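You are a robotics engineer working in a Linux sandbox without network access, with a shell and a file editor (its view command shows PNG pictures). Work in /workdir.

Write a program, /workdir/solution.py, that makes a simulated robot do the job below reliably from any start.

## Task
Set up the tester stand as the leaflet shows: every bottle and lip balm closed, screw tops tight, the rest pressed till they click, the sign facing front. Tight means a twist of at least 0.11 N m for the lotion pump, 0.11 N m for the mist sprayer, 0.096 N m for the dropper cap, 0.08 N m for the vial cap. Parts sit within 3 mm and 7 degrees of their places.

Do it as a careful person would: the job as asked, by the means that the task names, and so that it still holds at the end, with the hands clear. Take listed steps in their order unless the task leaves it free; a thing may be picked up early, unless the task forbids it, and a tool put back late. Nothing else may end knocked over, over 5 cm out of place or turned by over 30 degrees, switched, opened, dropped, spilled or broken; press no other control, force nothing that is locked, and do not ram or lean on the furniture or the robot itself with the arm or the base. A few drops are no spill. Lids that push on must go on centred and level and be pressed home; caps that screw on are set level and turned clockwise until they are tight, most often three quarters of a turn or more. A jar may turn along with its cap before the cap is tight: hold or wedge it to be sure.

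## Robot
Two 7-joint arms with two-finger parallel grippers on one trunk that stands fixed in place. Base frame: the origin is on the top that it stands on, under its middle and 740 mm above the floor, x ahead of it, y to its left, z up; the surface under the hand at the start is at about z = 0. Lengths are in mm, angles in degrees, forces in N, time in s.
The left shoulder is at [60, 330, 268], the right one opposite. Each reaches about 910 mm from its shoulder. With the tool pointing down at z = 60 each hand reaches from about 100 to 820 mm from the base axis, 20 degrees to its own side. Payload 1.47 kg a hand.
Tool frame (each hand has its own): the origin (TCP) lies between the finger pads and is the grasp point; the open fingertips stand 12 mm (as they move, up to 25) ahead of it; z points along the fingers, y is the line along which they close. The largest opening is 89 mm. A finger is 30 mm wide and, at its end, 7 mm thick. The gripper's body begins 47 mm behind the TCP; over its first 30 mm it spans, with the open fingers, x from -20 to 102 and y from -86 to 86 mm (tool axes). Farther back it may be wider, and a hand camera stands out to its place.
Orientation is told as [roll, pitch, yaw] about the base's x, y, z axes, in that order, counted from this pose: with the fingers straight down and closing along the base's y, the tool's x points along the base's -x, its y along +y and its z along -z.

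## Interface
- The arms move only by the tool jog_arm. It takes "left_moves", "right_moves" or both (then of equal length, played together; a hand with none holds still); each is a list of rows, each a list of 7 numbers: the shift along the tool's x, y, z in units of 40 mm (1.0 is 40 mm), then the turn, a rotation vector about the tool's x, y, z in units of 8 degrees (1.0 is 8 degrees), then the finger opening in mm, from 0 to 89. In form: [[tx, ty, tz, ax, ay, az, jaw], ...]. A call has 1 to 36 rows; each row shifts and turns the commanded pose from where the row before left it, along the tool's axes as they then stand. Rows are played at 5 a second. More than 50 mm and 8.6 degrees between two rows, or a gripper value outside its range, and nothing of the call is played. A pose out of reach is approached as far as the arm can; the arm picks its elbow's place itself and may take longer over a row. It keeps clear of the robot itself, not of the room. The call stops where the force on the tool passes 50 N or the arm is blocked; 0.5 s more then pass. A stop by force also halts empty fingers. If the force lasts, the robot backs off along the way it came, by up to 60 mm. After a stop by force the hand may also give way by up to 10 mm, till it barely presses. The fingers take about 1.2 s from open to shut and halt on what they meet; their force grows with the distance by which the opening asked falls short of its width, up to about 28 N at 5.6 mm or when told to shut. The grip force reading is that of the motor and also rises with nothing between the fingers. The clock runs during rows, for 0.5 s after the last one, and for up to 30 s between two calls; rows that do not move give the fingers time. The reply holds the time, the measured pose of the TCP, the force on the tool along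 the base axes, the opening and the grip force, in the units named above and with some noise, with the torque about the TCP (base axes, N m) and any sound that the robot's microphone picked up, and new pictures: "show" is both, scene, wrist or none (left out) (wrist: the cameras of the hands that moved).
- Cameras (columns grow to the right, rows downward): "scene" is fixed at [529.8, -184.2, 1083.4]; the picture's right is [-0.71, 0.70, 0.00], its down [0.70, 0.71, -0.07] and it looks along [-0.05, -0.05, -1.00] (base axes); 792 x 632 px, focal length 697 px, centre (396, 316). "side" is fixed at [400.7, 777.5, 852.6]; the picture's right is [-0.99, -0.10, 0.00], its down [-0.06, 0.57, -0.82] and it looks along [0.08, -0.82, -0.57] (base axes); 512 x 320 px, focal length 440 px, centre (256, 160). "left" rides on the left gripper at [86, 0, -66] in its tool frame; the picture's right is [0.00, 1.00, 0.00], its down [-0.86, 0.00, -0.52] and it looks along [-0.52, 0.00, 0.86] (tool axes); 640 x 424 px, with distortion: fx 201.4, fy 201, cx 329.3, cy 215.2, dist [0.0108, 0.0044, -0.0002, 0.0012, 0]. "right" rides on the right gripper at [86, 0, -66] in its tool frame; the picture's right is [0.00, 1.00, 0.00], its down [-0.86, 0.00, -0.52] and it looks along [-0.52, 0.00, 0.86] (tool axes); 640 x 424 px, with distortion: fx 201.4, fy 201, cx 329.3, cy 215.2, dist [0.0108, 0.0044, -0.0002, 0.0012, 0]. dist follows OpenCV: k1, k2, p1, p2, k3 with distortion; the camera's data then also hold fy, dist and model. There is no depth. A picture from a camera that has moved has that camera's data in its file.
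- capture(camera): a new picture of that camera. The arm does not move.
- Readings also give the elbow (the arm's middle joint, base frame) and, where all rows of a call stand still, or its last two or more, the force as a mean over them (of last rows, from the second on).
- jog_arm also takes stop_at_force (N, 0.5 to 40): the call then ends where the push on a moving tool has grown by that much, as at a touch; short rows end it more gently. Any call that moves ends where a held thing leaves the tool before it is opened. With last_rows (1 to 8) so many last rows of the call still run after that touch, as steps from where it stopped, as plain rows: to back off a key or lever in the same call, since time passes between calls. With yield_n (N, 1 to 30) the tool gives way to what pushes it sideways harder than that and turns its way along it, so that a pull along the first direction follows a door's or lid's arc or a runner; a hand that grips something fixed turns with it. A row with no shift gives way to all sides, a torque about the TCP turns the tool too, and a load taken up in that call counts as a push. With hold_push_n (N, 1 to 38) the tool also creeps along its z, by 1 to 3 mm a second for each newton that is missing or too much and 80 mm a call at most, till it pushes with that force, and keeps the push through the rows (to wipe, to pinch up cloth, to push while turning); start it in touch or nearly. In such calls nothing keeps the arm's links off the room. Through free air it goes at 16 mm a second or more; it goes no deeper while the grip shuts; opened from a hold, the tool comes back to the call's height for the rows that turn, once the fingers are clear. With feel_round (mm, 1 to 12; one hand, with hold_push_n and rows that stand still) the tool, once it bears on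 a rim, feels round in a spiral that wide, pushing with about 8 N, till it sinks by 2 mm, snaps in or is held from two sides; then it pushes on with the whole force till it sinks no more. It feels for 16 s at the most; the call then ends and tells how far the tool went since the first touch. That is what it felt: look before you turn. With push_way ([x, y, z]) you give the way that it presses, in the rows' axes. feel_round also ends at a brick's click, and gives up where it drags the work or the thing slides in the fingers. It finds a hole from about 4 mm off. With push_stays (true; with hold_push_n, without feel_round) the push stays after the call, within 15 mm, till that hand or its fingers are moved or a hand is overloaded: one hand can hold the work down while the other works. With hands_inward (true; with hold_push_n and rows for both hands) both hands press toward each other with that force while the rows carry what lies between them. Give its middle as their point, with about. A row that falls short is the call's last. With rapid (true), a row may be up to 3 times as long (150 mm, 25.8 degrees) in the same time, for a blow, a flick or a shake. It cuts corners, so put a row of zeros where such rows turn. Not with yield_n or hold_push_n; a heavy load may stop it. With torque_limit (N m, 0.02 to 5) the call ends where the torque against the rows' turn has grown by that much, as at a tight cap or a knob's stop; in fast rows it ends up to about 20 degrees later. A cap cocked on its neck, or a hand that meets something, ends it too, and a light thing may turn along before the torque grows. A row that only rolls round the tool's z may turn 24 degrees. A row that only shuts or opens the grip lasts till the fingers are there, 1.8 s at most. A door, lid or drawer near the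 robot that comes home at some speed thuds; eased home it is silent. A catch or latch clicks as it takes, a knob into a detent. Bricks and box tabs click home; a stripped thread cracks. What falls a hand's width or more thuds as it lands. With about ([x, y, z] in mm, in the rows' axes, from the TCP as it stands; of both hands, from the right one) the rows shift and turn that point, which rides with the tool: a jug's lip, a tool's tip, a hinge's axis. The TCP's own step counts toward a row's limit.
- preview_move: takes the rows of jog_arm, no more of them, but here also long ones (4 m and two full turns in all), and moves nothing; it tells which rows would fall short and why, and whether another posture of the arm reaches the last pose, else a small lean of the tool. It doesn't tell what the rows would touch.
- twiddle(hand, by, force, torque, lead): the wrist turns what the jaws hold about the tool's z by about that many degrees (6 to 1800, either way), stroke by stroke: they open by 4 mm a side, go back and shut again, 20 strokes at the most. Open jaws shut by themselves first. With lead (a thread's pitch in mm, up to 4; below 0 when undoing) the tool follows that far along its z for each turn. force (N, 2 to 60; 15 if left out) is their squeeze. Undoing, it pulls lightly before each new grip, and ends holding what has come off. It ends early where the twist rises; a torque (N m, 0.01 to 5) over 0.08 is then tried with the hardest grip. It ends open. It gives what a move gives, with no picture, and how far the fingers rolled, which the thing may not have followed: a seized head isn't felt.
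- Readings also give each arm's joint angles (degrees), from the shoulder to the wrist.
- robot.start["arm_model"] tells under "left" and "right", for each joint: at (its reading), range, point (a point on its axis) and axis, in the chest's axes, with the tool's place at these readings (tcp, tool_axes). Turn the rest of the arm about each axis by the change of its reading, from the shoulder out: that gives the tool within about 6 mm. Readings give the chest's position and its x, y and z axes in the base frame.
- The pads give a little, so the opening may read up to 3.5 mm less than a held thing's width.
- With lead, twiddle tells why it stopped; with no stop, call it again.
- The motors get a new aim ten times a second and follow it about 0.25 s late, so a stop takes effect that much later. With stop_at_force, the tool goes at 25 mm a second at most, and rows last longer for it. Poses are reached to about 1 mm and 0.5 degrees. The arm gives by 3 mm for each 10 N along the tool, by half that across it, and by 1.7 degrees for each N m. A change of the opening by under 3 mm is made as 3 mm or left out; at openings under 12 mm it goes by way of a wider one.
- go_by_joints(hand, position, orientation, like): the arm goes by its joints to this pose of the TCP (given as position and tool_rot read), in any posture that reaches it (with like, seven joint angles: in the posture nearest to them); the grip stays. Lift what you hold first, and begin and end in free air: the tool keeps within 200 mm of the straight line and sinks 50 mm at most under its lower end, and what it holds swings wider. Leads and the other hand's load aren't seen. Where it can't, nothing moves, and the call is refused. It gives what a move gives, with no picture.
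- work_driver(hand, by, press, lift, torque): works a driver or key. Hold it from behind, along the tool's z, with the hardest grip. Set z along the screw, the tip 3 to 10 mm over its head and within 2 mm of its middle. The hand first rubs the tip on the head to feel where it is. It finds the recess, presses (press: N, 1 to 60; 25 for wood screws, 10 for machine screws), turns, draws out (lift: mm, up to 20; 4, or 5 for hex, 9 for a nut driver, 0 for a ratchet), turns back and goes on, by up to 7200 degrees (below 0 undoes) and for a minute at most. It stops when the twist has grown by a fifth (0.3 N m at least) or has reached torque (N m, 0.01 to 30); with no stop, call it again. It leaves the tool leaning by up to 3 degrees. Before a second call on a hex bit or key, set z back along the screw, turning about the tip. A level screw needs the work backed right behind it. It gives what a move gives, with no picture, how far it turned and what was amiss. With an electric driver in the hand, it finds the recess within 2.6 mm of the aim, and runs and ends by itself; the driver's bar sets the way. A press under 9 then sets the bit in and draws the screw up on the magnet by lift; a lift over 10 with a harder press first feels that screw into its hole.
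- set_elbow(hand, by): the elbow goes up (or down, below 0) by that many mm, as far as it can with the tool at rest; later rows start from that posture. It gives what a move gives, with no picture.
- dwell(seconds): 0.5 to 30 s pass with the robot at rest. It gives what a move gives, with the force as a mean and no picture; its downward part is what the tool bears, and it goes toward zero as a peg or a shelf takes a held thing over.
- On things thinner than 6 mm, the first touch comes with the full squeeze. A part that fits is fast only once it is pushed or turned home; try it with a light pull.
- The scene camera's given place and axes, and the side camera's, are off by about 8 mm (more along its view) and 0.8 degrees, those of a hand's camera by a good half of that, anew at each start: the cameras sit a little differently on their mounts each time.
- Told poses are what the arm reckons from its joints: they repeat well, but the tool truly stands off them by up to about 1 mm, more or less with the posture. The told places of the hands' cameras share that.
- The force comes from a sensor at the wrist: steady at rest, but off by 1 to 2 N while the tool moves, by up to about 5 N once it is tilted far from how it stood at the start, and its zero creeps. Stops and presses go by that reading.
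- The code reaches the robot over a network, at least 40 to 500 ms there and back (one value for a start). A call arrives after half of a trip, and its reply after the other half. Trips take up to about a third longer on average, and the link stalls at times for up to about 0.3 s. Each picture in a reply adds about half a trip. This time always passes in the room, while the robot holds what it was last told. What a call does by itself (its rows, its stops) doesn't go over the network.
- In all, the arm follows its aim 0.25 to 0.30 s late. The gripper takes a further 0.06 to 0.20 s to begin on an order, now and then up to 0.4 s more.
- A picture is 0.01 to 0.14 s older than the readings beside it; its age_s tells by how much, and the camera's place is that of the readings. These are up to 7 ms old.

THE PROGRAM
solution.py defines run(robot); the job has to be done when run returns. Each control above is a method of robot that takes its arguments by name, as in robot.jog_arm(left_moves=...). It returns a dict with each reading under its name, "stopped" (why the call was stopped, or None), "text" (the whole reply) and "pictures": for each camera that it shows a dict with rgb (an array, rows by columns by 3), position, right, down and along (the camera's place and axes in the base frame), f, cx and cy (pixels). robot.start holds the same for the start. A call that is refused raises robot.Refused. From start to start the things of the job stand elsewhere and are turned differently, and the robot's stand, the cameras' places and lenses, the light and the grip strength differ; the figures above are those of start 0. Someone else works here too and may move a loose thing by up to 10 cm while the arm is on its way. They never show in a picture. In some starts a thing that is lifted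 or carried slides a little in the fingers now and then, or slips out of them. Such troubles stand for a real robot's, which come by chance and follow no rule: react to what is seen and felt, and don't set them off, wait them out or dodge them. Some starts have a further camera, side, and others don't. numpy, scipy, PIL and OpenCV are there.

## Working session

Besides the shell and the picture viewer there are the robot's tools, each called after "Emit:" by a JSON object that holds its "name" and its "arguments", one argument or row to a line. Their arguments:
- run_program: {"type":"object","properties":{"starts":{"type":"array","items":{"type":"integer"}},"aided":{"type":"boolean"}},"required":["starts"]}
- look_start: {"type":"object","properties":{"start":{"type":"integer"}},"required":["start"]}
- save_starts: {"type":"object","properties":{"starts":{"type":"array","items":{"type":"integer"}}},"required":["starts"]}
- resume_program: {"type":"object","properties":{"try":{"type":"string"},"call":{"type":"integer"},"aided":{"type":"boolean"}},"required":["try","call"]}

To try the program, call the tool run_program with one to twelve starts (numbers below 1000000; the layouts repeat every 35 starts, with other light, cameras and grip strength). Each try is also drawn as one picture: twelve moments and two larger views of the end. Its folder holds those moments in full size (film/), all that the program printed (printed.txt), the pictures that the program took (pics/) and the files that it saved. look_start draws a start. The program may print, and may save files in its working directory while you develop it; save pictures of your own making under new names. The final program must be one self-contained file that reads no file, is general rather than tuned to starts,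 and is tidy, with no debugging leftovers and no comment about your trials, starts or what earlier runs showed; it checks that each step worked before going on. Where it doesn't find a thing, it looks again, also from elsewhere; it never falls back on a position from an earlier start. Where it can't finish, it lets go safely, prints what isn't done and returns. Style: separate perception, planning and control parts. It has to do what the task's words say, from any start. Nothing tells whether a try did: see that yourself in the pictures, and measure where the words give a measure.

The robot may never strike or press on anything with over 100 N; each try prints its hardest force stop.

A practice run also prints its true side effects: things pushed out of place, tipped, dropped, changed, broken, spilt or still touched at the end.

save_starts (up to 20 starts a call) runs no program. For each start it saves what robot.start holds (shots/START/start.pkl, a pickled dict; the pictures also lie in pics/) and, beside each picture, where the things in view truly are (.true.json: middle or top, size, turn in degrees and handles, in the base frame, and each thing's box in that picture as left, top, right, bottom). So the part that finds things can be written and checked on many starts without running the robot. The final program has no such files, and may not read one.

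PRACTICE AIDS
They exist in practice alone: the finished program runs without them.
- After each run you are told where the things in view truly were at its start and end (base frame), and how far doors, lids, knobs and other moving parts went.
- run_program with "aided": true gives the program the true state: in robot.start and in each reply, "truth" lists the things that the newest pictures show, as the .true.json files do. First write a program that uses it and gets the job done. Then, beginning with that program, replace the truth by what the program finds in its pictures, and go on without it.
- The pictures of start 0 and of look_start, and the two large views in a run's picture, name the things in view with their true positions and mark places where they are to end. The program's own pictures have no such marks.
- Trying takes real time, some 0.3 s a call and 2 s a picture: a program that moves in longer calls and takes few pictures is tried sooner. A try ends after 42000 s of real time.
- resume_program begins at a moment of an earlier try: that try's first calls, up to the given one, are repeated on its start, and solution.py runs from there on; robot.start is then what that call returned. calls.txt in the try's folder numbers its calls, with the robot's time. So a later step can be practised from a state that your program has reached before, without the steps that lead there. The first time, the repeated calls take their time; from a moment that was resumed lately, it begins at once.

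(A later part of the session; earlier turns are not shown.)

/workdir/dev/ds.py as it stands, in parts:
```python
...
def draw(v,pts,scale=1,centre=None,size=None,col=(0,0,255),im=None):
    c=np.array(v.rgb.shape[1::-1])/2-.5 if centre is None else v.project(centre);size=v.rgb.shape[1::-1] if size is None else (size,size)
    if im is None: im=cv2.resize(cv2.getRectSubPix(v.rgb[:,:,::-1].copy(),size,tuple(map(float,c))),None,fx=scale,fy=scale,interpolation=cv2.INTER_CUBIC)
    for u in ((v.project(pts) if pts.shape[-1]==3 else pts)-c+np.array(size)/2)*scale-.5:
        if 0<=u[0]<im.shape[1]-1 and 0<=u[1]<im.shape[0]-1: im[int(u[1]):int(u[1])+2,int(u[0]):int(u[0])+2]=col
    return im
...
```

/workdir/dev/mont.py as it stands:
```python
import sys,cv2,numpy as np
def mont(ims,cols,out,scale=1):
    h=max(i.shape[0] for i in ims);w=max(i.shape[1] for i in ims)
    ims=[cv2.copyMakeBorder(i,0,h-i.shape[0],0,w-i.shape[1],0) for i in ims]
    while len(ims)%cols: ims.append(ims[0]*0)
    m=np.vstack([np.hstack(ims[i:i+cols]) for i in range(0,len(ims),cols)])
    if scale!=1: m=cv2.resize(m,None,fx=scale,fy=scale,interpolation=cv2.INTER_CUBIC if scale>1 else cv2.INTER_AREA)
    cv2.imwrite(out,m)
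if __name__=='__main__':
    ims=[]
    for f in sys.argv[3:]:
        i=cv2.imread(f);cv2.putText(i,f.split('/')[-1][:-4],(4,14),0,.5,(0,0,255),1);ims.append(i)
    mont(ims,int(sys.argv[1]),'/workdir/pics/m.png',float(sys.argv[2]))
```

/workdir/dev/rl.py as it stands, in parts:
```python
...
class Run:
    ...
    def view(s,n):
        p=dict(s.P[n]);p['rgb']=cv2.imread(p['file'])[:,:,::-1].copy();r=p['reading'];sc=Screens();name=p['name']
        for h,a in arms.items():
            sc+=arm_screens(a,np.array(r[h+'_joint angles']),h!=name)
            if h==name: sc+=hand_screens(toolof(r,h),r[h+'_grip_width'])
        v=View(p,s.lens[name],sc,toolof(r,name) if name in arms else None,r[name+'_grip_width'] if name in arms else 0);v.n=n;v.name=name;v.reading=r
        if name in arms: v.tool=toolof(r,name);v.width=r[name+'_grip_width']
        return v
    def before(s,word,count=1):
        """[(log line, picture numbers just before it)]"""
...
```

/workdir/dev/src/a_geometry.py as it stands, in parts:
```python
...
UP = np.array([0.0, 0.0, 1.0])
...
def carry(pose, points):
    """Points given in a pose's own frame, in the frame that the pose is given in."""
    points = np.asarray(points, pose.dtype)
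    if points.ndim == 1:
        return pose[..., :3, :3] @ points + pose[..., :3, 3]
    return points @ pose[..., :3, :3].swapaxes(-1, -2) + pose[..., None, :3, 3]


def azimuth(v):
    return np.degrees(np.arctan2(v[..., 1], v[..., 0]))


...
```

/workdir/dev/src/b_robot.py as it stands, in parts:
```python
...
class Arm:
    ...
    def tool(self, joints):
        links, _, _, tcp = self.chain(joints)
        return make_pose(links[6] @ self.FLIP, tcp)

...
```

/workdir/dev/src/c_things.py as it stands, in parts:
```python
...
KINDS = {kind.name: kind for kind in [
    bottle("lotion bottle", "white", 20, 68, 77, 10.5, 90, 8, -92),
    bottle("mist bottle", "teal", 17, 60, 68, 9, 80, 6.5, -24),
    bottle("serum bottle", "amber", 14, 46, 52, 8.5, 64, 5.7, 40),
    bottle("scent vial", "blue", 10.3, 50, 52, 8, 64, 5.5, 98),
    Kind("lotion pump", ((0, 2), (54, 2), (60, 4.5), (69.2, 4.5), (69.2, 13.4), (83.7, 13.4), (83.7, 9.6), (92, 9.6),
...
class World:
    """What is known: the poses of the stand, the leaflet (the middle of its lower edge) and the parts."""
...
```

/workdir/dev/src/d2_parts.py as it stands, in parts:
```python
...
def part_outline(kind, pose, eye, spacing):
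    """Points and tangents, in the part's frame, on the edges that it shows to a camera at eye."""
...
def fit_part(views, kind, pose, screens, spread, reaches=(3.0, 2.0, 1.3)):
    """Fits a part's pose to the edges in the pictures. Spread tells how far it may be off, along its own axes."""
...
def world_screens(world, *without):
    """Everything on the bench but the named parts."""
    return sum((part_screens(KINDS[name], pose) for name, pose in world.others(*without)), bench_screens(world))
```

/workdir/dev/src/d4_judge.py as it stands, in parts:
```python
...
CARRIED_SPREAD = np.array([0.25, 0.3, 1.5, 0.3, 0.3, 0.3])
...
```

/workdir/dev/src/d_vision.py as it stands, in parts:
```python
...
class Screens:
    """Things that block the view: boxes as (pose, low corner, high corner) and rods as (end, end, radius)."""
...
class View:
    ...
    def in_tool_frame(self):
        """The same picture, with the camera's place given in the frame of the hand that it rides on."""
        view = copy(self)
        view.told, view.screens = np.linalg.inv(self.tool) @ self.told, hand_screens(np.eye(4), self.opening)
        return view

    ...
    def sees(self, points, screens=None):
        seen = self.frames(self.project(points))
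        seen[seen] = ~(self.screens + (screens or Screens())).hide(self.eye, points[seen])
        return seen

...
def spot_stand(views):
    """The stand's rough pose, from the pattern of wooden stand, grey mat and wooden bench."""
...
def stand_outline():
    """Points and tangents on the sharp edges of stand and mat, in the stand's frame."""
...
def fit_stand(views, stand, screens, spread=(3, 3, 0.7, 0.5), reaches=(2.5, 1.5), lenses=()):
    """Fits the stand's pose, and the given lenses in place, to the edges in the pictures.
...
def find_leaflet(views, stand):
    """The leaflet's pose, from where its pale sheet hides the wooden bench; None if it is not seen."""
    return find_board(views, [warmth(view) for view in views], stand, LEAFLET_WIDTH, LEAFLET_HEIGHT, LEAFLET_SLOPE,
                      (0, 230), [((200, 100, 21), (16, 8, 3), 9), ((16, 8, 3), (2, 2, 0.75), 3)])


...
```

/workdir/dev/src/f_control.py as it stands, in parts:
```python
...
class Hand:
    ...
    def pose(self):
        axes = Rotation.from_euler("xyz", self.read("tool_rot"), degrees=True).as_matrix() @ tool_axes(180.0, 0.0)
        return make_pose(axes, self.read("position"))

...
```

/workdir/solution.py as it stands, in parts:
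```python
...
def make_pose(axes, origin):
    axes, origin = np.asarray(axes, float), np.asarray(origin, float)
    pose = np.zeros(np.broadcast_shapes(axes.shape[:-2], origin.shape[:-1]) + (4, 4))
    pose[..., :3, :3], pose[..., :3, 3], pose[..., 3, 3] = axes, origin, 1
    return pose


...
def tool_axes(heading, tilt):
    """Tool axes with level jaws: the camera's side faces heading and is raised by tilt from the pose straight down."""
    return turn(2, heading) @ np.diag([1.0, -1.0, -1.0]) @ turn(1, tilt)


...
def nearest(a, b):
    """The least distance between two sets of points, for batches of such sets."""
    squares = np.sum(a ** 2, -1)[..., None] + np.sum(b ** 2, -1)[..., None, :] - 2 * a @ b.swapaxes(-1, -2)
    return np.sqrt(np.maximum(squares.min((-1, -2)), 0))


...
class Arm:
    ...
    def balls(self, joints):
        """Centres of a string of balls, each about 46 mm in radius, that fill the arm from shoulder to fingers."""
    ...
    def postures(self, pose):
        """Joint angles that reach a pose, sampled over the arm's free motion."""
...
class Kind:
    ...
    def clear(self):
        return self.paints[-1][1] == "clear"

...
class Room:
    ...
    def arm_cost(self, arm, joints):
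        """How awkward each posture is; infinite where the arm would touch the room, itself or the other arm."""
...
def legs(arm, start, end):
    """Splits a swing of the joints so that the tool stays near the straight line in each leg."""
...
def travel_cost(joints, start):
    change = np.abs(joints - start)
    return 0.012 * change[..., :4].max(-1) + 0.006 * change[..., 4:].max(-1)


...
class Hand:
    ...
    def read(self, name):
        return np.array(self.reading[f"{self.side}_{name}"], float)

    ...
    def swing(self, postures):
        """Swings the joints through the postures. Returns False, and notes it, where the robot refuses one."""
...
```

```bash
cd /workdir/dev; cat > u1.py <<'E'
from rl import *
for s in (1,2,3,4,5,8):
    R=Run(f'024_start{s}');st=next(v for k,v in sorted(R.states.items()) if v['world'])['world']
    V=[R.view(n) for n in R.ns[:8]];t=time.time()
    sp=spot_stand(V);print(s,'first',st['stand'][:2,3],round(azimuth(st['stand'][:3,0]),1),'hand views',sp[:2,3],round(azimuth(sp[:3,0]),1),round(time.time()-t,1),end=' ')
    w=World(sp,st['leaflet']);t=time.time()
    p,sh=fit_stand(V,sp,world_screens(w),(15,15,.3,2),(10,7,5,4,3,2,1.5),[R.lens['left'],R.lens['right']]);print(p[:3,3],round(sh,2),round(time.time()-t,1))
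    for nm,l in (('first',st['leaflet']),('hand',find_leaflet(V,p)),('last',list(R.states.values())[-1]['world']['leaflet'])):
        print('   leaflet',nm,None if l is None else (carry(np.linalg.inv(p),l[:3,3]),round(azimuth(l[:3,0])-135,1)),end='')
    print()
E
python u1.py
```

```text
1 first [ 480. -294.] 134.5 hand views [ 480. -300.] 134.5 0.3 [ 480.5 -296.5   -0.1] 0.84 0.7
   leaflet first (array([-36.3, 182.9,   0.1]), np.float64(-0.5))   leaflet hand (array([-36., 186.,   0.]), np.float64(-0.7))   leaflet last (array([-36., 186.,  -0.]), np.float64(-0.7))
2 first [ 516. -348.] 134.0 hand views [ 522. -336.] 135.5 0.2 [ 517.8 -331.9    0. ] 0.84 0.7
   leaflet first (array([ -9.7, 244.8,  -0. ]), np.float64(7.2))   leaflet hand (array([  4., 244.,   0.]), np.float64(7.6))   leaflet last (array([  3.5, 233.5,   0. ]), np.float64(7.9))
3 first [ 516. -330.] 135.5 hand views [ 510. -342.] 134.0 0.2 [ 516.2 -332.5   -0. ] 0.69 0.7
   leaflet first (array([-16.6, 260.2,   0. ]), np.float64(10.2))   leaflet hand (array([ -6., 272.,   0.]), np.float64(9.7))   leaflet last (array([ -8.4, 272.1,  -0. ]), np.float64(10.6))
4 first [ 504. -324.] 134.5 hand views [ 516. -336.] 134.5 0.3 [ 515.8 -332.5   -0.1] 0.85 0.6
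   leaflet first (array([ 26.7, 274.2,   0.1]), np.float64(5.5))   leaflet hand (array([ -4., 274.,   0.]), np.float64(4.5))   leaflet last (array([ -6.3, 271.7,  -0. ]), np.float64(4.5))
5 first [ 516. -330.] 136.0 hand views [ 510. -336.] 136.0 0.3 [ 510.1 -332.4   -0. ] 0.21 0.6
   leaflet first (array([  7. , 254.1,   0. ]), np.float64(4.0))   leaflet hand (array([ 18., 264.,   0.]), np.float64(4.4))   leaflet last (array([ 18. , 263.2,  -0.1]), np.float64(4.4))
8 first [ 516. -336.] 134.5 hand views [ 516. -342.] 135.5 0.3 [ 516.6 -332.8   -0.1] 0.61 0.7
   leaflet first (array([-25.4, 266.9,   0.1]), np.float64(2.5))   leaflet hand (array([-14., 272.,   0.]), np.float64(6.0))   leaflet last (array([-14.1, 272.2,  -0.1]), np.float64(6.0))
```

```bash
cd /workdir/runs; grep -n -B12 -A1 'fell short' 024_start5/out.txt | cut -c1-260 | tail -16; echo; grep -B2 'INSERT serum' 024_start8/out.txt | grep -E 'STOP|INSERT' | cut -c1-200 | sed -E "s/\{[^}]*\}//" | head -28
```

```text
43-#36 pic right
44-SIGHT lotion bottle 0.84 0.76 n291 d0.25 [0. 0. 0.]
45-#37 81s R jog1  p[590.2,-528.4,98.4] r[0,-0,30] F[-0.2,0.4,0.3] M[-0.050,-0.040,-0.010] w58.1 g0 
46-#38 83s R jog8 {'stop_at_force': 4.0} p[590.5,-527.6,76.3] r[0,0,30] F[-0.2,0.0,-0.1] M[0.000,-0.030,0.000] w58.1 g0 
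47-#39 85s R jog1  p[590.7,-527.6,77.7] r[0,0,30] F[-0.1,0.4,0.2] M[-0.070,-0.010,0.000] w38.2 g26 
48-#40 86s R jog4  p[590.1,-527.5,188.6] r[0,0,30] F[0.0,0.5,-1.4] M[-0.080,-0.010,-0.010] w37.8 g26 
49-#41 pic right
50-HOLD 0.32 n274 d0.37 [-0.  -0.5  0. ] 0.2
51-#42 90s R go_by_j dq0 q[-25,10,17,107,-4,63,153]  p[570.5,-410.7,214.4] r[-0,0,20] F[0.1,0.3,-0.9] M[-0.050,0.000,0.000] w37.8 g26 
52-#43 91s R jog3  p[604.3,-396.2,161.9] r[0,0,20] F[-0.1,0.3,-1.0] M[-0.060,-0.010,0.000] w37.8 g26 
53-#44 pic right
54-#45 93s R jog2  p[604.4,-397.0,134.6] r[0,0,20] F[0.0,0.9,5.7] M[0.110,0.140,-0.010] w37.8 g26 
55:Trouble: the right hand did not get where it was sent (it fell short).
56-#46 94s R jog3  p[603.4,-397.9,210.9] r[0,1,20] F[0.4,0.2,-1.2] M[-0.040,0.050,-0.010] w37.8 g25 

#100 171s R jog36  p[476.4,-315.9,95.0] r[1,0,-80] F[0.0,-0.7,0.1] M[0.020,-0.030,0.010] w28.0 g28 STOP11 touch
INSERT serum bottle [0. 0. 0.] gap 13.0 foot 46.5
#102 174s R jog31  p[476.1,-314.9,96.0] r[0,0,-80] F[-0.2,-1.2,0.4] M[0.020,0.000,0.010] w28.0 g27 STOP6 touch
INSERT serum bottle [0.9 0.  0. ] gap 14.0 foot 47.5
#104 177s R jog33  p[476.0,-316.0,95.0] r[1,0,-80] F[-0.1,-0.8,0.1] M[-0.010,-0.020,0.010] w28.0 g28 STOP8 touch
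INSERT serum bottle [-0.9  0.   0. ] gap 13.0 foot 46.5
#106 180s R jog32  p[475.4,-314.9,96.0] r[0,0,-80] F[0.2,-1.0,-0.2] M[-0.010,-0.070,0.010] w28.0 g27 STOP6 touch
INSERT serum bottle [0.5 0.8 0. ] gap 14.0 foot 47.5
#108 183s R jog33  p[476.4,-316.1,95.0] r[1,0,-80] F[-0.3,-0.6,-0.3] M[0.000,-0.030,0.010] w28.0 g28 STOP8 touch
INSERT serum bottle [-0.5 -0.8  0. ] gap 13.0 foot 46.5
#110 186s R jog32  p[475.8,-316.4,94.0] r[0,0,-80] F[0.8,-1.4,-1.3] M[-0.030,-0.070,0.000] w28.0 g27 STOP9 touch
INSERT serum bottle [-0.4  0.8  0. ] gap 12.0 foot 45.5
#112 189s R jog32  p[476.2,-314.9,96.0] r[0,0,-80] F[0.0,-0.8,-0.2] M[0.010,-0.030,0.000] w28.0 g28 STOP4 touch
INSERT serum bottle [ 0.5 -0.8  0. ] gap 14.0 foot 47.5
#114 191s R jog32  p[475.7,-313.3,97.4] r[1,0,-80] F[-0.2,-0.4,-0.1] M[0.060,-0.050,0.010] w28.0 g28 STOP4 touch
INSERT serum bottle [1.8 0.  0. ] gap 15.4 foot 48.9
#116 195s R jog35  p[475.2,-314.9,96.2] r[0,0,-80] F[0.3,-1.3,0.1] M[0.030,-0.040,0.010] w28.0 g28 STOP9 touch
INSERT serum bottle [1.5 1.1 0. ] gap 14.2 foot 47.7
#118 198s R jog33  p[474.3,-315.7,96.1] r[0,0,-80] F[0.5,-0.8,0.4] M[0.040,-0.060,0.010] w28.0 g28 STOP8 touch
INSERT serum bottle [0.6 1.7 0. ] gap 14.1 foot 47.6
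#120 202s R jog33  p[474.8,-316.0,95.5] r[0,0,-80] F[0.7,-1.0,0.3] M[0.060,-0.060,0.000] w28.0 g28 STOP9 touch
INSERT serum bottle [-0.6  1.7  0. ] gap 13.5 foot 47.0
#122 205s R jog32  p[474.9,-317.0,94.0] r[1,0,-80] F[1.1,-0.6,-1.2] M[0.040,-0.090,0.000] w28.0 g28 STOP9 touch
INSERT serum bottle [-1.5  1.1  0. ] gap 12.0 foot 45.5
#124 212s R jog31  p[475.8,-317.2,81.4] r[0,0,-80] F[-0.1,-0.4,0.3] M[0.060,-0.020,0.010] w28.0 g28 STOP25 touch
INSERT serum bottle [-1.8  0.   0. ] gap -0.6 foot 32.9
```

```bash
cd /workdir/runs; grep -E '^#(9[4-9]|10[0-9]|11[0-4]|12[1-5]) ' 024_start8/out.txt | cut -c1-150 | sed -E "s/\{[^}]*\}//"; head -c 1500 024_start8/calls.txt; grep -E '^ *(99|100|103|104)[ :.]' 024_start8/calls.txt | cut -c1-300
```

```text
#94 163s R jog2  p[482.7,-350.5,166.4] r[0,0,-80] F[-0.2,-0.3,-0.6] M[0.040,-0.040,0.000] w28.0 g28 
#95 pic right
#96 164s R jog3  p[479.3,-332.1,108.3] r[0,1,-80] F[-0.2,-0.4,-0.7] M[0.050,-0.030,0.010] w28.0 g28 
#97 pic right
#98 167s R jog1  p[475.5,-316.8,104.1] r[0,0,-80] F[-0.2,-0.2,-0.7] M[0.050,-0.020,0.010] w28.0 g28 
#99 168s R jog3  p[476.5,-315.5,100.6] r[1,0,-80] F[-0.1,-0.2,-0.6] M[0.030,-0.020,0.020] w28.0 g28 
#100 171s R jog36  p[476.4,-315.9,95.0] r[1,0,-80] F[0.0,-0.7,0.1] M[0.020,-0.030,0.010] w28.0 g28 STOP11 touch
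#101 172s R jog2  p[475.5,-314.0,97.5] r[0,0,-80] F[-0.2,-0.3,-0.6] M[0.040,-0.050,0.010] w28.0 g29 
#102 174s R jog31  p[476.1,-314.9,96.0] r[0,0,-80] F[-0.2,-1.2,0.4] M[0.020,0.000,0.010] w28.0 g27 STOP6 touch
#103 175s R jog2  p[476.0,-315.6,98.9] r[0,1,-80] F[-0.1,-0.1,-0.7] M[0.010,-0.030,0.010] w28.0 g28 
#104 177s R jog33  p[476.0,-316.0,95.0] r[1,0,-80] F[-0.1,-0.8,0.1] M[-0.010,-0.020,0.010] w28.0 g28 STOP8 touch
#105 178s R jog2  p[475.0,-314.4,97.9] r[0,0,-80] F[0.0,-0.2,-0.8] M[0.020,-0.020,0.010] w28.0 g28 
#106 180s R jog32  p[475.4,-314.9,96.0] r[0,0,-80] F[0.2,-1.0,-0.2] M[-0.010,-0.070,0.010] w28.0 g27 STOP6 touch
#107 181s R jog2  p[476.6,-315.6,98.6] r[1,0,-80] F[0.0,-0.4,-0.6] M[0.050,-0.010,0.010] w28.0 g28 
#108 183s R jog33  p[476.4,-316.1,95.0] r[1,0,-80] F[-0.3,-0.6,-0.3] M[0.000,-0.030,0.010] w28.0 g28 STOP8 touch
#109 184s R jog2  p[475.7,-315.3,98.1] r[0,0,-80] F[-0.3,-0.4,-0.7] M[0.050,-0.030,0.000] w28.0 g28 
#110 186s R jog32  p[475.8,-316.4,94.0] r[0,0,-80] F[0.8,-1.4,-1.3] M[-0.030,-0.070,0.000] w28.0 g27 STOP9 touch
#111 187s R jog2  p[476.3,-314.1,97.8] r[0,0,-80] F[-0.2,-0.4,-0.7] M[0.060,-0.030,0.010] w28.0 g28 
#112 189s R jog32  p[476.2,-314.9,96.0] r[0,0,-80] F[0.0,-0.8,-0.2] M[0.010,-0.030,0.000] w28.0 g28 STOP4 touch
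#113 190s R jog2  p[475.2,-313.1,97.9] r[1,0,-80] F[-0.1,-0.5,-0.7] M[0.070,-0.030,0.010] w28.0 g28 
#114 191s R jog32  p[475.7,-313.3,97.4] r[1,0,-80] F[-0.2,-0.4,-0.1] M[0.060,-0.050,0.010] w28.0 g28 STOP4 touch
#121 203s R jog2  p[474.0,-316.8,97.8] r[0,0,-80] F[0.0,-0.6,-0.4] M[0.090,-0.010,0.000] w28.0 g28 
#122 205s R jog32  p[474.9,-317.0,94.0] r[1,0,-80] F[1.1,-0.6,-1.2] M[0.040,-0.090,0.000] w28.0 g28 STOP9 touch
#123 206s R jog2  p[475.5,-317.0,97.3] r[0,0,-80] F[0.0,-0.5,-0.7] M[0.070,-0.020,0.020] w28.0 g28 
#124 212s R jog31  p[475.8,-317.2,81.4] r[0,0,-80] F[-0.1,-0.4,0.3] M[0.060,-0.020,0.010] w28.0 g28 STOP25 touch
#125 213s R jog1  p[475.8,-317.2,81.3] r[0,0,-80] F[-0.2,-0.5,-0.1] M[0.060,-0.030,0.010] w46.0 g0 
1 4.5 s go_by_joints
2 4.6 s capture
3 6.0 s go_by_joints
4 6.1 s capture
5 8.2 s go_by_joints
6 8.3 s capture
7 10.1 s go_by_joints
8 12.4 s go_by_joints
9 12.6 s capture
10 14.1 s go_by_joints
11 14.2 s capture
12 15.6 s go_by_joints
13 15.8 s capture
14 17.7 s go_by_joints
15 17.8 s capture
16 19.4 s go_by_joints
17 19.6 s capture
18 49.2 s go_by_joints
19 49.3 s capture
20 51.1 s go_by_joints
21 51.2 s capture
22 54.9 s go_by_joints
23 55.1 s capture
24 58.0 s go_by_joints
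25 58.2 s capture
26 61.0 s go_by_joints
27 61.2 s capture
28 63.0 s go_by_joints
29 64.7 s go_by_joints
30 64.8 s capture
31 67.7 s jog_arm
32 69.9 s go_by_joints
33 72.1 s go_by_joints
34 72.2 s capture
35 73.5 s jog_arm
36 73.7 s capture
37 74.7 s jog_arm
38 76.9 s jog_arm
39 78.9 s jog_arm
40 80.5 s jog_arm
41 80.6 s capture
42 83.2 s go_by_joints
43 84.5 s jog_arm
44 84.6 s capture
45 86.5 s jog_arm
46 86.6 s capture
47 88.9 s jog_arm
48 90.4 s jog_arm
49 96.4 s jog_arm
50 97.6 s jog_arm
51 99.1 s jog_arm
52 99.2 s capture
53 101.5 s go_by_joints
54 101.6 s capture
55 105.9 s go_by_joints
56 106.0 s capture
57 108.3 s jog_arm
58 110.4 s go_by_joints
59 110.5 s capture
60 111.8 s jog_arm
61 111.9 s capture
62 113.0 s jog_arm
63 115.2 s jog_arm
64 116.7 s jog_arm
65 118.1 s jog_arm
66 118.2 s capture
67 120.5 s go_by_joints
68 121.8 s jog_arm
69 121.9 s capture
70 123.2 s jog_arm
71 123.2 s capture
72 125.4 s jog_arm
73 126.6 s jog_arm
74 133.0 s jog_arm
75 134.2 s jog_arm
76 135.7 s jog_arm
77 135.899 167.8 s jog_arm
100 170.6 s jog_arm
103 174.6 s jog_arm
104 176.9 s jog_arm
```

```bash
cd /workdir/dev; cat ds.py | head -40; cat mont.py; cat exp.py | head -40
```

```text
"""Development only: datasets with calibration."""
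from harness import *
from d_vision import *
from mont import mont
import ast
arms={h:Arm(h) for h in('left','right')}
NAMES={'header sign':'sign','wide clear cover':'wide cover','slim clear cover':'slim cover'}
def mkview(p,lens):
    r=p['reading'];sc=Screens();name=p['name']
    for h,a in arms.items():
        q=np.array(r[h+'_joint angles']);sc+=arm_screens(a,q,h!=name)
        if h==name: sc+=hand_screens(make_pose(Rotation.from_euler("xyz",r[h+'_tool_rot'],degrees=True).as_matrix()@tool_axes(180.,0.),r[h+'_position']),r[h+'_grip_width'])
    v=View(p,lens[name],sc);v.n=p['n'];v.name=name;v.reading=r;return v
class DS:
    def __init__(s,run,verbose=False):
        P=load(run);s.lens={c:np.zeros(10) for c in('left','right','scene','side')};s.all=[mkview(p,s.lens) for p in P];s.run=run
        s.first=[v for v in s.all if v.n==0];n=[v.n for v in s.all if v.name=='scene' and v.n>0][0]
        s.survey=[v for v in s.all if 0<v.n<=n];s.close=[v for v in s.all if v.n>n]
        s.truth=json.load(open(f"/workdir/shots/{int(run.split('start')[1])%35}/pics/000_scene.true.json"))['things']
        for v in s.all:
            for t in v.reading.get('truth',[]):
                if all(np.linalg.norm(np.array(t['centre'])-u['centre'])>8 for u in s.truth): s.truth.append(t)
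        for t in s.truth: t['name']=NAMES.get(t['name'],t['name'])
        f=f'/tmp/cal_{run}.pkl'
        if os.path.exists(f):
            st,lf,L=pickle.load(open(f,'rb'))
            for c in L: s.lens[c][:]=L[c]
        else:
            t=time.time();hv=[v for v in s.survey if v.name!='scene'];st=spot_stand(hv)
            st,share=fit_stand(hv,st,Screens(),(15,15,.3,2),(10,7,5,3,2,1.5),[s.lens["left"],s.lens["right"]])
            lf=find_leaflet(hv,st)
            print(run,'stand',st[:3,3].round(2).tolist(),azimuth(st[:3,0]).round(2),'share',round(share,2),f'{time.time()-t:.1f}s','leaf',(np.linalg.inv(st)@lf)[:2,3],azimuth((np.linalg.inv(st)@lf)[:3,0]).round(1));print('   L',s.lens['left'],'R',s.lens['right'])
            pickle.dump((st,lf,s.lens),open(f,'wb'))
        s.world=World(st,lf);s.inv=np.linalg.inv(st)
    def S(s,*u): return carry(s.world.stand,np.array(u,float))
    def view(s,n): return [v for v in s.all if v.n==n][0]
def draw(v,pts,scale=1,centre=None,size=None,col=(0,0,255),im=None):
    c=np.array(v.rgb.shape[1::-1])/2-.5 if centre is None else v.project(centre);size=v.rgb.shape[1::-1] if size is None else (size,size)
    if im is None: im=cv2.resize(cv2.getRectSubPix(v.rgb[:,:,::-1].copy(),size,tuple(map(float,c))),None,fx=scale,fy=scale,interpolation=cv2.INTER_CUBIC)
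    for u in ((v.project(pts) if pts.shape[-1]==3 else pts)-c+np.array(size)/2)*scale-.5:
import sys,cv2,numpy as np
def mont(ims,cols,out,scale=1):
    h=max(i.shape[0] for i in ims);w=max(i.shape[1] for i in ims)
    ims=[cv2.copyMakeBorder(i,0,h-i.shape[0],0,w-i.shape[1],0) for i in ims]
    while len(ims)%cols: ims.append(ims[0]*0)
    m=np.vstack([np.hstack(ims[i:i+cols]) for i in range(0,len(ims),cols)])
    if scale!=1: m=cv2.resize(m,None,fx=scale,fy=scale,interpolation=cv2.INTER_CUBIC if scale>1 else cv2.INTER_AREA)
    cv2.imwrite(out,m)
if __name__=='__main__':
    ims=[]
    for f in sys.argv[3:]:
        i=cv2.imread(f);cv2.putText(i,f.split('/')[-1][:-4],(4,14),0,.5,(0,0,255),1);ims.append(i)
    mont(ims,int(sys.argv[1]),'/workdir/pics/m.png',float(sys.argv[2]))
"""Development only: hand-set world of start 0 and simple skills for physics experiments."""
from harness import *
from f_control import *
ST=upright([515.55,-332.75,0],135)
def S(*u): return carry(ST,np.array(u,float))
def lying(mid,az,name):
    a=direction(az+135);return along(S(*mid)-a*KINDS[name].height/2,a)
def world0():
    w=World(ST,ST@upright([30,231,0],-2.5))
    for n,u in {'lotion bottle':(-190.7,84,8),'mist bottle':(-260,84,8),'serum bottle':(-320.1,83.3,8),'scent vial':(12.9,-153.6,8),'pink tube':(-129.9,-105.5,8),'yellow tube':(-308.1,-27.7,8),'green tube':(-334.2,21.1,8),'purple tube':(-26.7,-131,8),'wide cover':(183.4,-70.9,8),'mist sprayer':(251.9,89.7,11),'yellow cap':(266.2,-110.4,8),'purple cap':(235.7,-145.8,8),'green cap':(185,125,8),'pink cap':(335,172,0)}.items(): w.parts[n]=upright(S(*u))
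    w.parts['sign']=ST@upright([0,119.5,8])
    w.parts['lotion pump']=lying((271.7,-48.9,21.5),-72,'lotion pump')
    w.parts['vial cap']=lying((324.1,-74.4,18.5),-65,'vial cap')
    w.parts['roller insert']=lying((391.2,-56.7,7.5),-62,'roller insert')
    w.parts['dropper cap']=lying((167.8,66.3,19.5),100,'dropper cap')
    w.parts['slim cover']=lying((379.2,129.3,11),45,'slim cover')
    return w
def resumed(w,names):
    for n in names: w.parts[n]=w.home(n)
class Exp:
    def __init__(s,robot,world=None):
        s.robot=Logged(robot);s.R=Hand(s.robot,'right');s.L=Hand(s.robot,'left');s.w=world or world0()
    def room(s,h,without=(),extra=()):
        o=s.L if h is s.R else s.R
        return Room(s.w,[(n,p) for n,p in s.w.parts.items() if n not in without]+list(extra),o.arm.balls(o.joints))
    def go(s,h,q,load=NO_LOAD,without=()):
        way=route(h.arm,s.room(h,without),h.joints,q,round(h.jaw),load)
        if way is None: raise Trouble('no route')
        h.swing(way)
    def goto(s,h,pose,load=NO_LOAD,without=()):
        room=s.room(h,without);Q=h.arm.postures(pose);c=room.arm_cost(h.arm,Q)+travel_cost(Q,h.joints)
        assert np.isfinite(c.min()),'no posture'
        s.go(h,Q[c.argmin()],load,without)
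    def plan(s,n,target=None,lowest=None,h=None):
        h=h or s.R;k=KINDS[n];target=s.w.home(n) if target is None else target
        t=time.process_time()
        p=plan_transfer(h.arm,s.room(h,extra=[(n,target)]),k,h.joints,s.w.parts[n],target,target[2,3]+k.reach if lowest is None else lowest)
        if p is None: raise Trouble('no plan '+n)
        d=lambda st:(round(azimuth(st.low[:3,0])-135),round(np.degrees(np.arcsin(st.low[2,0]))),st.opening,round(st.cost,1),st.joints.round())
        print('PLAN',n,f'{time.process_time()-t:.2f}s cost {p.cost:.1f} hold',p.hold[:3,3],d(p.pick),d(p.place));return p
```

```bash
cd /workdir/dev; cat >> rl.py <<'E'
    def state(s,n):
        st=s.states[max(k for k in s.states if k<=n)];w=World(**pickle.loads(pickle.dumps(st['world'])))
        for h in arms: s.lens[h][:]=st['hands'][h]['lens']
        return w,st['hands']
def seen_outline(v,k,pose,sp=1.5):
    p,_=part_outline(k,pose,v.eye,sp);return carry(pose,p)
def show(ims,cols,scale=1): mont(ims,cols,'/workdir/pics/m.png',scale)
E
cat > u2.py <<'E'
from rl import *
R=Run('024_start8');ims=[]
w,H=R.state(128);hold=R.state(97)[1]['right']['hold'];k=KINDS['serum bottle']
V=[R.view(n) for n in(95,97)];T=[v.in_tool_frame() for v in V]
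print(hold[:3,3],hold[:3,2]*57.3)
for sp in (CARRIED_SPREAD,np.array([3,3,.3,.3,.3,.1]),np.array([3,3,3,3,3,.1])):
    f=fit_part(T,k,hold,Screens(),sp);print(f.pose[:3,3],f.pose[:3,2]*57.3,f.share)
for v in V:
    im=draw(v,seen_outline(v,k,v.tool@hold),4,carry(v.tool,[0,0,45]),170)
    P=carry(w.stand,stand_outline()[0]);im=draw(v,P[v.sees(P)],4,carry(v.tool,[0,0,45]),170,(0,255,0),im);ims.append(im)
show(ims,2)
E
python u2.py
```

```text
[-0.6  0.3 48.4] [  0.5   0.3 -57.3]
[-0.5  0.6 48.5] [  0.3   0.4 -57.3] 0.581140350877193
[-0.3  0.6 48.4] [  0.4   0.4 -57.3] 0.5903083700440529
[-0.5  0.6 49. ] [ -0.3   0.5 -57.3] 0.5881057268722467
```

View /workdir/pics/m.png

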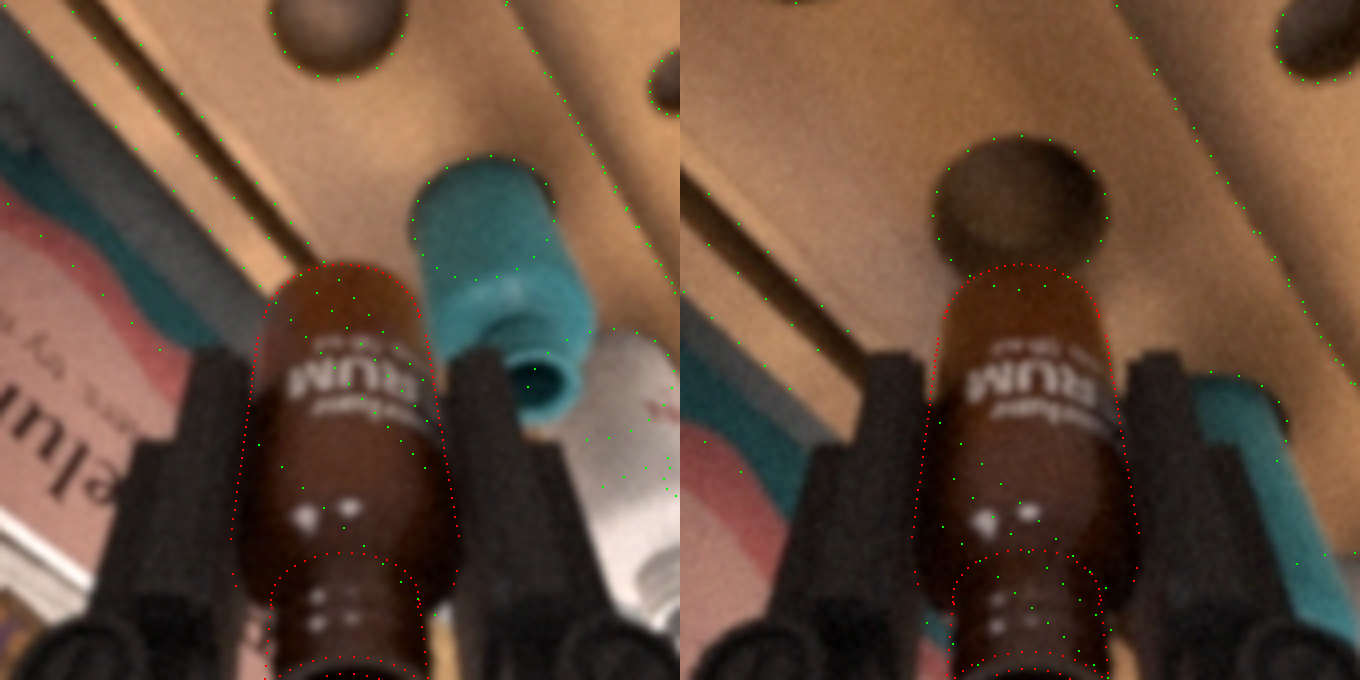

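```bash
cd /workdir/dev; cat > u3.py <<'E'
from rl import *
R=Run('024_start5');ims=[]
L=R.before('HOLD',2)
for l,p in L: print(l,p)
def held(n,m,c=(0,0,20),size=170,sc=4):
    w,H=R.state(m);h=H['right'];k=KINDS[h['held']];v=R.view(n)
    return draw(v,seen_outline(v,k,v.tool@h['hold'],3),sc,carry(v.tool@h['hold'],UP*k.height*.5),size)
a=L[-3][1];b=L[-1][1];c=L[-2][1]
ims=[held(a[1],a[1],size=170),held(b[1],b[1],size=340,sc=2)]
show(ims,2)
E
python u3.py
```

```text
HOLD 0.32 n274 d0.37 [-0.  -0.5  0. ] 0.2 [36, 41]
HOLD 0.57 n276 d0.30 [-1.3 -0.2  0.2] 0.4 [60, 65]
HOLD 0.54 n550 d0.21 [ 0.  -0.3  0.1] 0.4 [68, 70]
HOLD 0.61 n236 d0.33 [-1.   0.7 -0.1] 0.4 [85, 90]
HOLD 0.59 n474 d0.21 [-0.2 -0.5 -0.1] 0.3 [94, 96]
HOLD 0.75 n202 d0.29 [ 0.  -0.1 -0.1] 0.4 [112, 117]
HOLD 0.65 n402 d0.21 [-0.1  0.3 -0.1] 0.1 [120, 122]
HOLD 0.77 n166 d0.49 [1.4 0.6 4.8] 5.7 [149, 154]
HOLD 0.79 n168 d0.48 [-0.6 -0.4 -0.2] 0.7 [170, 175]
HOLD 0.54 n341 d0.38 [ 0.1  0.1 -0.1] 0.2 [180, 182]
HOLD 0.86 n263 d0.73 [ 2.7 -0.2 -2.6] 3.2 [198, 203]
HOLD 0.77 n528 d0.40 [-0.3  0.2  0.6] 0.1 [207, 209]
```

View /workdir/pics/m.png

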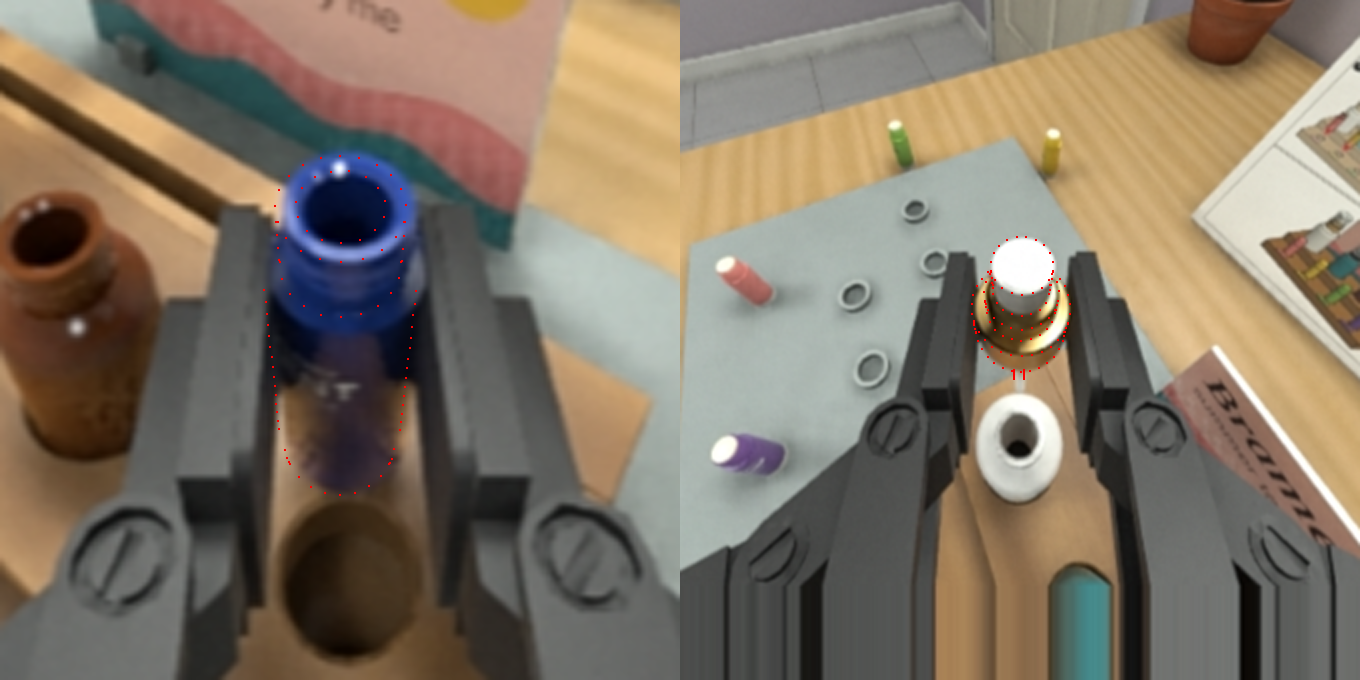

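```bash
cd /workdir/dev; cat > u4.py <<'E'
from rl import *
ims=[]
def part(R,word,idx,name,which=-1,size=70,sc=6,z=12):
    l,p=[x for x in R.before(word,2) if name in x[0]][idx];n=p[which];w,H=R.state(p[-1]+2);k=KINDS[name];v=R.view(n);pose=w.parts[name]
    im=draw(v,seen_outline(v,k,pose,4),sc,carry(pose,UP*z),size);cv2.putText(im,f'{name} {n}',(3,14),0,.5,(255,255,0));return im
R=Run('024_start5');R8=Run('024_start8')
ims=[part(R,'LOCATE',0,'scent vial',0),part(R,'SIGHT',1,'scent vial'),part(R,'SIGHT',3,'scent vial'),part(R,'SIGHT',0,'serum bottle'),part(R,'SIGHT',0,'mist bottle'),part(R,'SIGHT',0,'lotion bottle')]
show(ims,3)
E
python u4.py
```

```text
(no output)
```

View /workdir/pics/m.png

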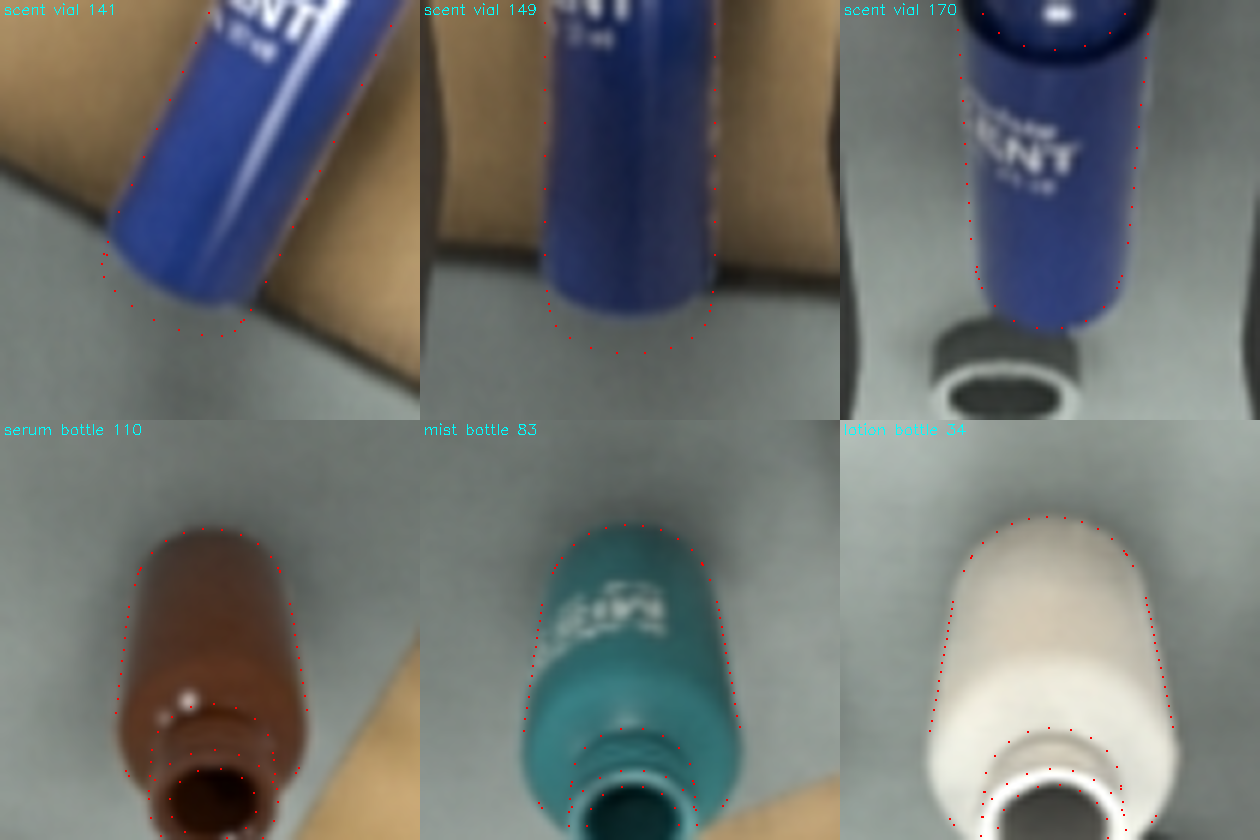

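```bash
cd /workdir/runs; for s in 1 8; do grep -B9 -m1 'finds no free way' 024_start$s/out.txt | cut -c1-330| sed -E "s/\{[^}]*\}//"; tail -n 12 024_start$s/out.txt | cut -c1-250; echo; done
```

```text
#232 476s R jog1  p[108.9,-163.3,52.0] r[-0,5,-102] F[0.0,0.3,-0.1] M[-0.050,0.010,0.030] w34.8 g0 
#233 479s R jog8  p[109.2,-163.8,29.5] r[-0,5,-102] F[0.0,0.3,0.0] M[-0.050,0.000,0.030] w34.8 g0 
#234 480s R jog1  p[109.2,-163.6,29.6] r[0,6,-102] F[0.2,0.2,0.3] M[-0.020,0.040,0.030] w22.9 g28 
#235 481s R jog2  p[108.7,-164.0,80.8] r[0,5,-102] F[-0.1,0.2,-0.6] M[-0.030,0.000,0.020] w22.9 g28 
#236 pic right
HOLD 0.70 n167 d0.37 [-0.2 -0.1  0. ] 0.3
#237 go_by_joints REFUSED it found no way there; nothing moved {'hand': 'right', 'position': [219.67389023256032, 65.46198655626193, 181.752580164303], 'orientation': [41.966283431819335, 28.5776212001133, -11.748234019854848], 'like': [117.26289830416302, -32.374674781847, -56.44352123003357, 156.9634077652521, 51.9054836227188
#238 go_by_joints REFUSED it found no way there; nothing moved {'hand': 'right', 'position': [451.321130264724, 37.23247523440082, 376.45171094853583], 'orientation': [67.48422838192892, 10.981994965157007, -20.945458640826722], 'like': [106.13969126606924, -38.051631301633066, -57.77599816896933, 137.36231583415642, 41.50600471
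#239 go_by_joints REFUSED it found no way there; nothing moved {'hand': 'right', 'position': [154.42036038464488, 92.14236735758072, 244.11389403185774], 'orientation': [55.298298533408534, 38.12095718410037, 9.91396789103421], 'like': [124.56624071654292, -42.626216277803636, -60.64133398591818, 153.61963231399955, 50.925426073
Trouble: the right arm finds no free way.
Trouble: the right arm finds no free way.
#240 go_by_joints REFUSED it found no way there; nothing moved {'hand': 'right', 'position': [374.88953520240227, 41.382160908968416, 252.97617614996673], 'orientation': [44.78709764824695, 47.84937162940776, -33.00770975826981], 'like': [111.0173550
#241 go_by_joints REFUSED it found no way there; nothing moved {'hand': 'right', 'position': [425.3617595932685, 53.51925280035988, 431.2674729290137], 'orientation': [71.97365847993225, 37.5914320883355, -28.860422237659336], 'like': [105.5205428840
#242 go_by_joints REFUSED it found no way there; nothing moved {'hand': 'right', 'position': [264.6868967209575, 58.19763624299273, 165.9176454744804], 'orientation': [40.75544411471174, 25.640814150856166, -20.70031259877381], 'like': [122.449717828
Putting down: the right arm finds no free way.
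Giving up: the right arm finds no free way.
#243 go_by_joints REFUSED it found no way there; nothing moved {'hand': 'right', 'position': [246.1430242793023, 36.559600260911594, 223.0383340618175], 'orientation': [42.63070037574113, 49.53992082653472, -25.172971243220648], 'like': [105.65808190
#244 go_by_joints REFUSED it found no way there; nothing moved {'hand': 'right', 'position': [336.2754774334478, -1.9985683810349997, 280.2137036806852], 'orientation': [57.08377109841631, 8.439810712787716, 14.9986616833181], 'like': [108.1918100938
#245 go_by_joints REFUSED it found no way there; nothing moved {'hand': 'right', 'position': [196.33813262321894, 56.67137504777591, 217.76369006673164], 'orientation': [13.258874110195707, -31.316354506870276, 74.23906376829832], 'like': [116.933523
Putting down: the right arm finds no free way.
Not done: lotion bottle, lotion pump, dropper cap, roller insert, wide cover, slim cover, vial cap, pink tube, yellow tube, green tube, purple tube, pink cap, yellow cap, green cap, purple cap, sign.
CPU 130 WALL 699 calls 245

SIGHT lotion pump 0.69 0.65 n302 d0.41 [-0.1  0.2  0.1]
#191 313s R jog1  p[244.9,-324.7,51.2] r[0,5,-170] F[0.3,-0.2,0.1] M[0.020,0.020,0.010] w44.8 g0 
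#192 315s R jog8  p[246.2,-325.6,29.9] r[-0,5,-170] F[0.0,-0.3,0.1] M[0.040,-0.020,0.020] w44.8 g0 
#193 316s R jog1  p[246.1,-325.8,29.8] r[-0,5,-170] F[0.1,-0.6,0.1] M[0.070,-0.010,0.020] w26.8 g28 
#194 318s R jog2  p[245.8,-326.1,80.6] r[-0,5,-170] F[0.3,-0.3,-0.2] M[0.030,0.020,0.010] w26.8 g28 
#195 pic right
HOLD 0.73 n288 d0.35 [-0.5  0.5  0.1] 1.0
#196 321s R go_by_j dq5 q[94,-16,-40,136,91,-38,-69]  p[495.3,-100.5,314.8] r[-12,56,-178] F[1.4,0.0,-0.4] M[0.010,0.090,0.070] w26.8 g28 
#197 go_by_joints REFUSED it found no way there; nothing moved {'hand': 'right', 'position': [362.8016296711007, -189.15935735896818, 87.97220067748387], 'orientation': [4.0996431898211724e-08, 4.999999916298869, 45.100513940286625], 'like': [130.26958086133544, 32.98105803075466, -102.82591295074278, 148.59850592313668, 39.4732
Trouble: the right arm finds no free way.
#195 pic right
HOLD 0.73 n288 d0.35 [-0.5  0.5  0.1] 1.0
#196 321s R go_by_j dq5 q[94,-16,-40,136,91,-38,-69]  p[495.3,-100.5,314.8] r[-12,56,-178] F[1.4,0.0,-0.4] M[0.010,0.090,0.070] w26.8 g28 
#197 go_by_joints REFUSED it found no way there; nothing moved {'hand': 'right', 'position': [362.8016296711007, -189.15935735896818, 87.97220067748387], 'orientation': [4.0996431898211724e-08, 4.999999916298869, 45.100513940286625], 'like': [130.269
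Trouble: the right arm finds no free way.
#198 go_by_joints REFUSED it found no way there; nothing moved {'hand': 'right', 'position': [558.363575608895, -163.22562438743878, 87.99329675532545], 'orientation': [3.967019046700692e-09, 4.016481041372967, -44.89948607794956], 'like': [54.251749
Putting down: the right arm finds no free way.
Giving up: the right arm finds no free way.
#199 go_by_joints REFUSED it found no way there; nothing moved {'hand': 'right', 'position': [558.3635756170396, -163.22562438829593, 87.99329675148203], 'orientation': [4.3272987937851205e-09, 4.016481042952291, -44.89948607758863], 'like': [46.7947
Putting down: the right arm finds no free way.
Not done: lotion pump, mist sprayer, dropper cap, roller insert, wide cover, slim cover, vial cap, pink tube, yellow tube, green tube, purple tube, pink cap, yellow cap, green cap, purple cap, sign.
CPU 59 WALL 488 calls 199
```

```bash
cd /workdir/dev; cat >> build.py <<'E'
x=[a for a in sys.argv[1:] if a.endswith('.py')]
if x: open('/workdir/solution.py','a').write('\n'+open(x[0]).read()+'\nJob.carry_out=experiment\n')
E
grep -E '^#19[789]' ../runs/024_start8/out.txt | grep -oE "'like.*" | cut -c1-200; grep -E '^#23[789]' ../runs/024_start1/out.txt | grep -oE "'like.*" | cut -c1-200;grep -E '^#2[23].*go_by_j ' ../runs/024_start1/out.txt | cut -c1-100|tail -2
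cat > x1.py <<'E'
def experiment(job):
    rig=job.rig;h=rig.right;print('at',h.joints)
    def go(q):
        h.arm.refused.clear();ok=h.swing([q]);return ok
    room=rig.room(h);start=h.joints
    for pos,yaw in (((558.4,-163.2,88),-44.9),((558.4,-163.2,250),-44.9)):
        pose=make_pose(Rotation.from_euler('xyz',[0,4,yaw],degrees=True).as_matrix()@tool_axes(180.,0.),pos)
        Q=h.arm.postures(pose);q=Q[(room.arm_cost(h.arm,Q)+travel_cost(Q,h.joints)).argmin()];print('target',q,'legs',len(legs(h.arm,start,q)))
        print('direct',go(q))
        if np.abs(h.joints-start).max()>3: print('back',go(start));continue
        for s in np.arange(.1,.95,.1):
            qq=start+s*(q-start);b=h.arm.balls(qq[None]);own=min(nearest(b[:,20:],b[:,:16])[0],nearest(b[:,16:],b[:,:6])[0])
            print(round(s,1),qq,round(own),h.arm.tool(qq)[:3,3],go(qq),np.abs(h.joints-qq).max().round())
        print('back',go(start))
E
python build.py x1.py; echo "024_start8 196" > resume.txt
```

```text
'like': [130.26958086133544, 32.98105803075466, -102.82591295074278, 148.59850592313668, 39.473254634675634, 52.371130234585955, 130.47564254966244]}
'like': [54.25174968113773, 28.180070638023757, -40.82205166407856, 111.12802046043409, 27.634676555680944, 52.24099296059873, -136.59989477672787]}
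'like': [46.794733028093376, 25.57053139431504, -32.24210720904969, 111.54576754067334, 22.056766209759267, 50.536717670623375, -132.8978635259881]}
'like': [117.26289830416302, -32.374674781847, -56.44352123003357, 156.9634077652521, 51.90548362271882, 11.136219013542274, -148.98290087292378]}
'like': [106.13969126606924, -38.051631301633066, -57.77599816896933, 137.36231583415642, 41.506004717810406, 5.038710580255003, -155.49912355218027]}
'like': [124.56624071654292, -42.626216277803636, -60.64133398591818, 153.61963231399955, 50.92542607327992, 22.516820759333072, -152.94974268908126]}
#227 472s R go_by_j dq2 q[102,-23,-41,141,85,-2,-159]  p[365.9,71.4,287.0] r[53,27,-38] F[1.6,-1.9,-
#228 474s R go_by_j dq2 q[123,-24,-36,163,153,-35,-147]  p[109.2,-164.1,80.3] r[0,5,-102] F[0.3,0.1,
2716 lines
```

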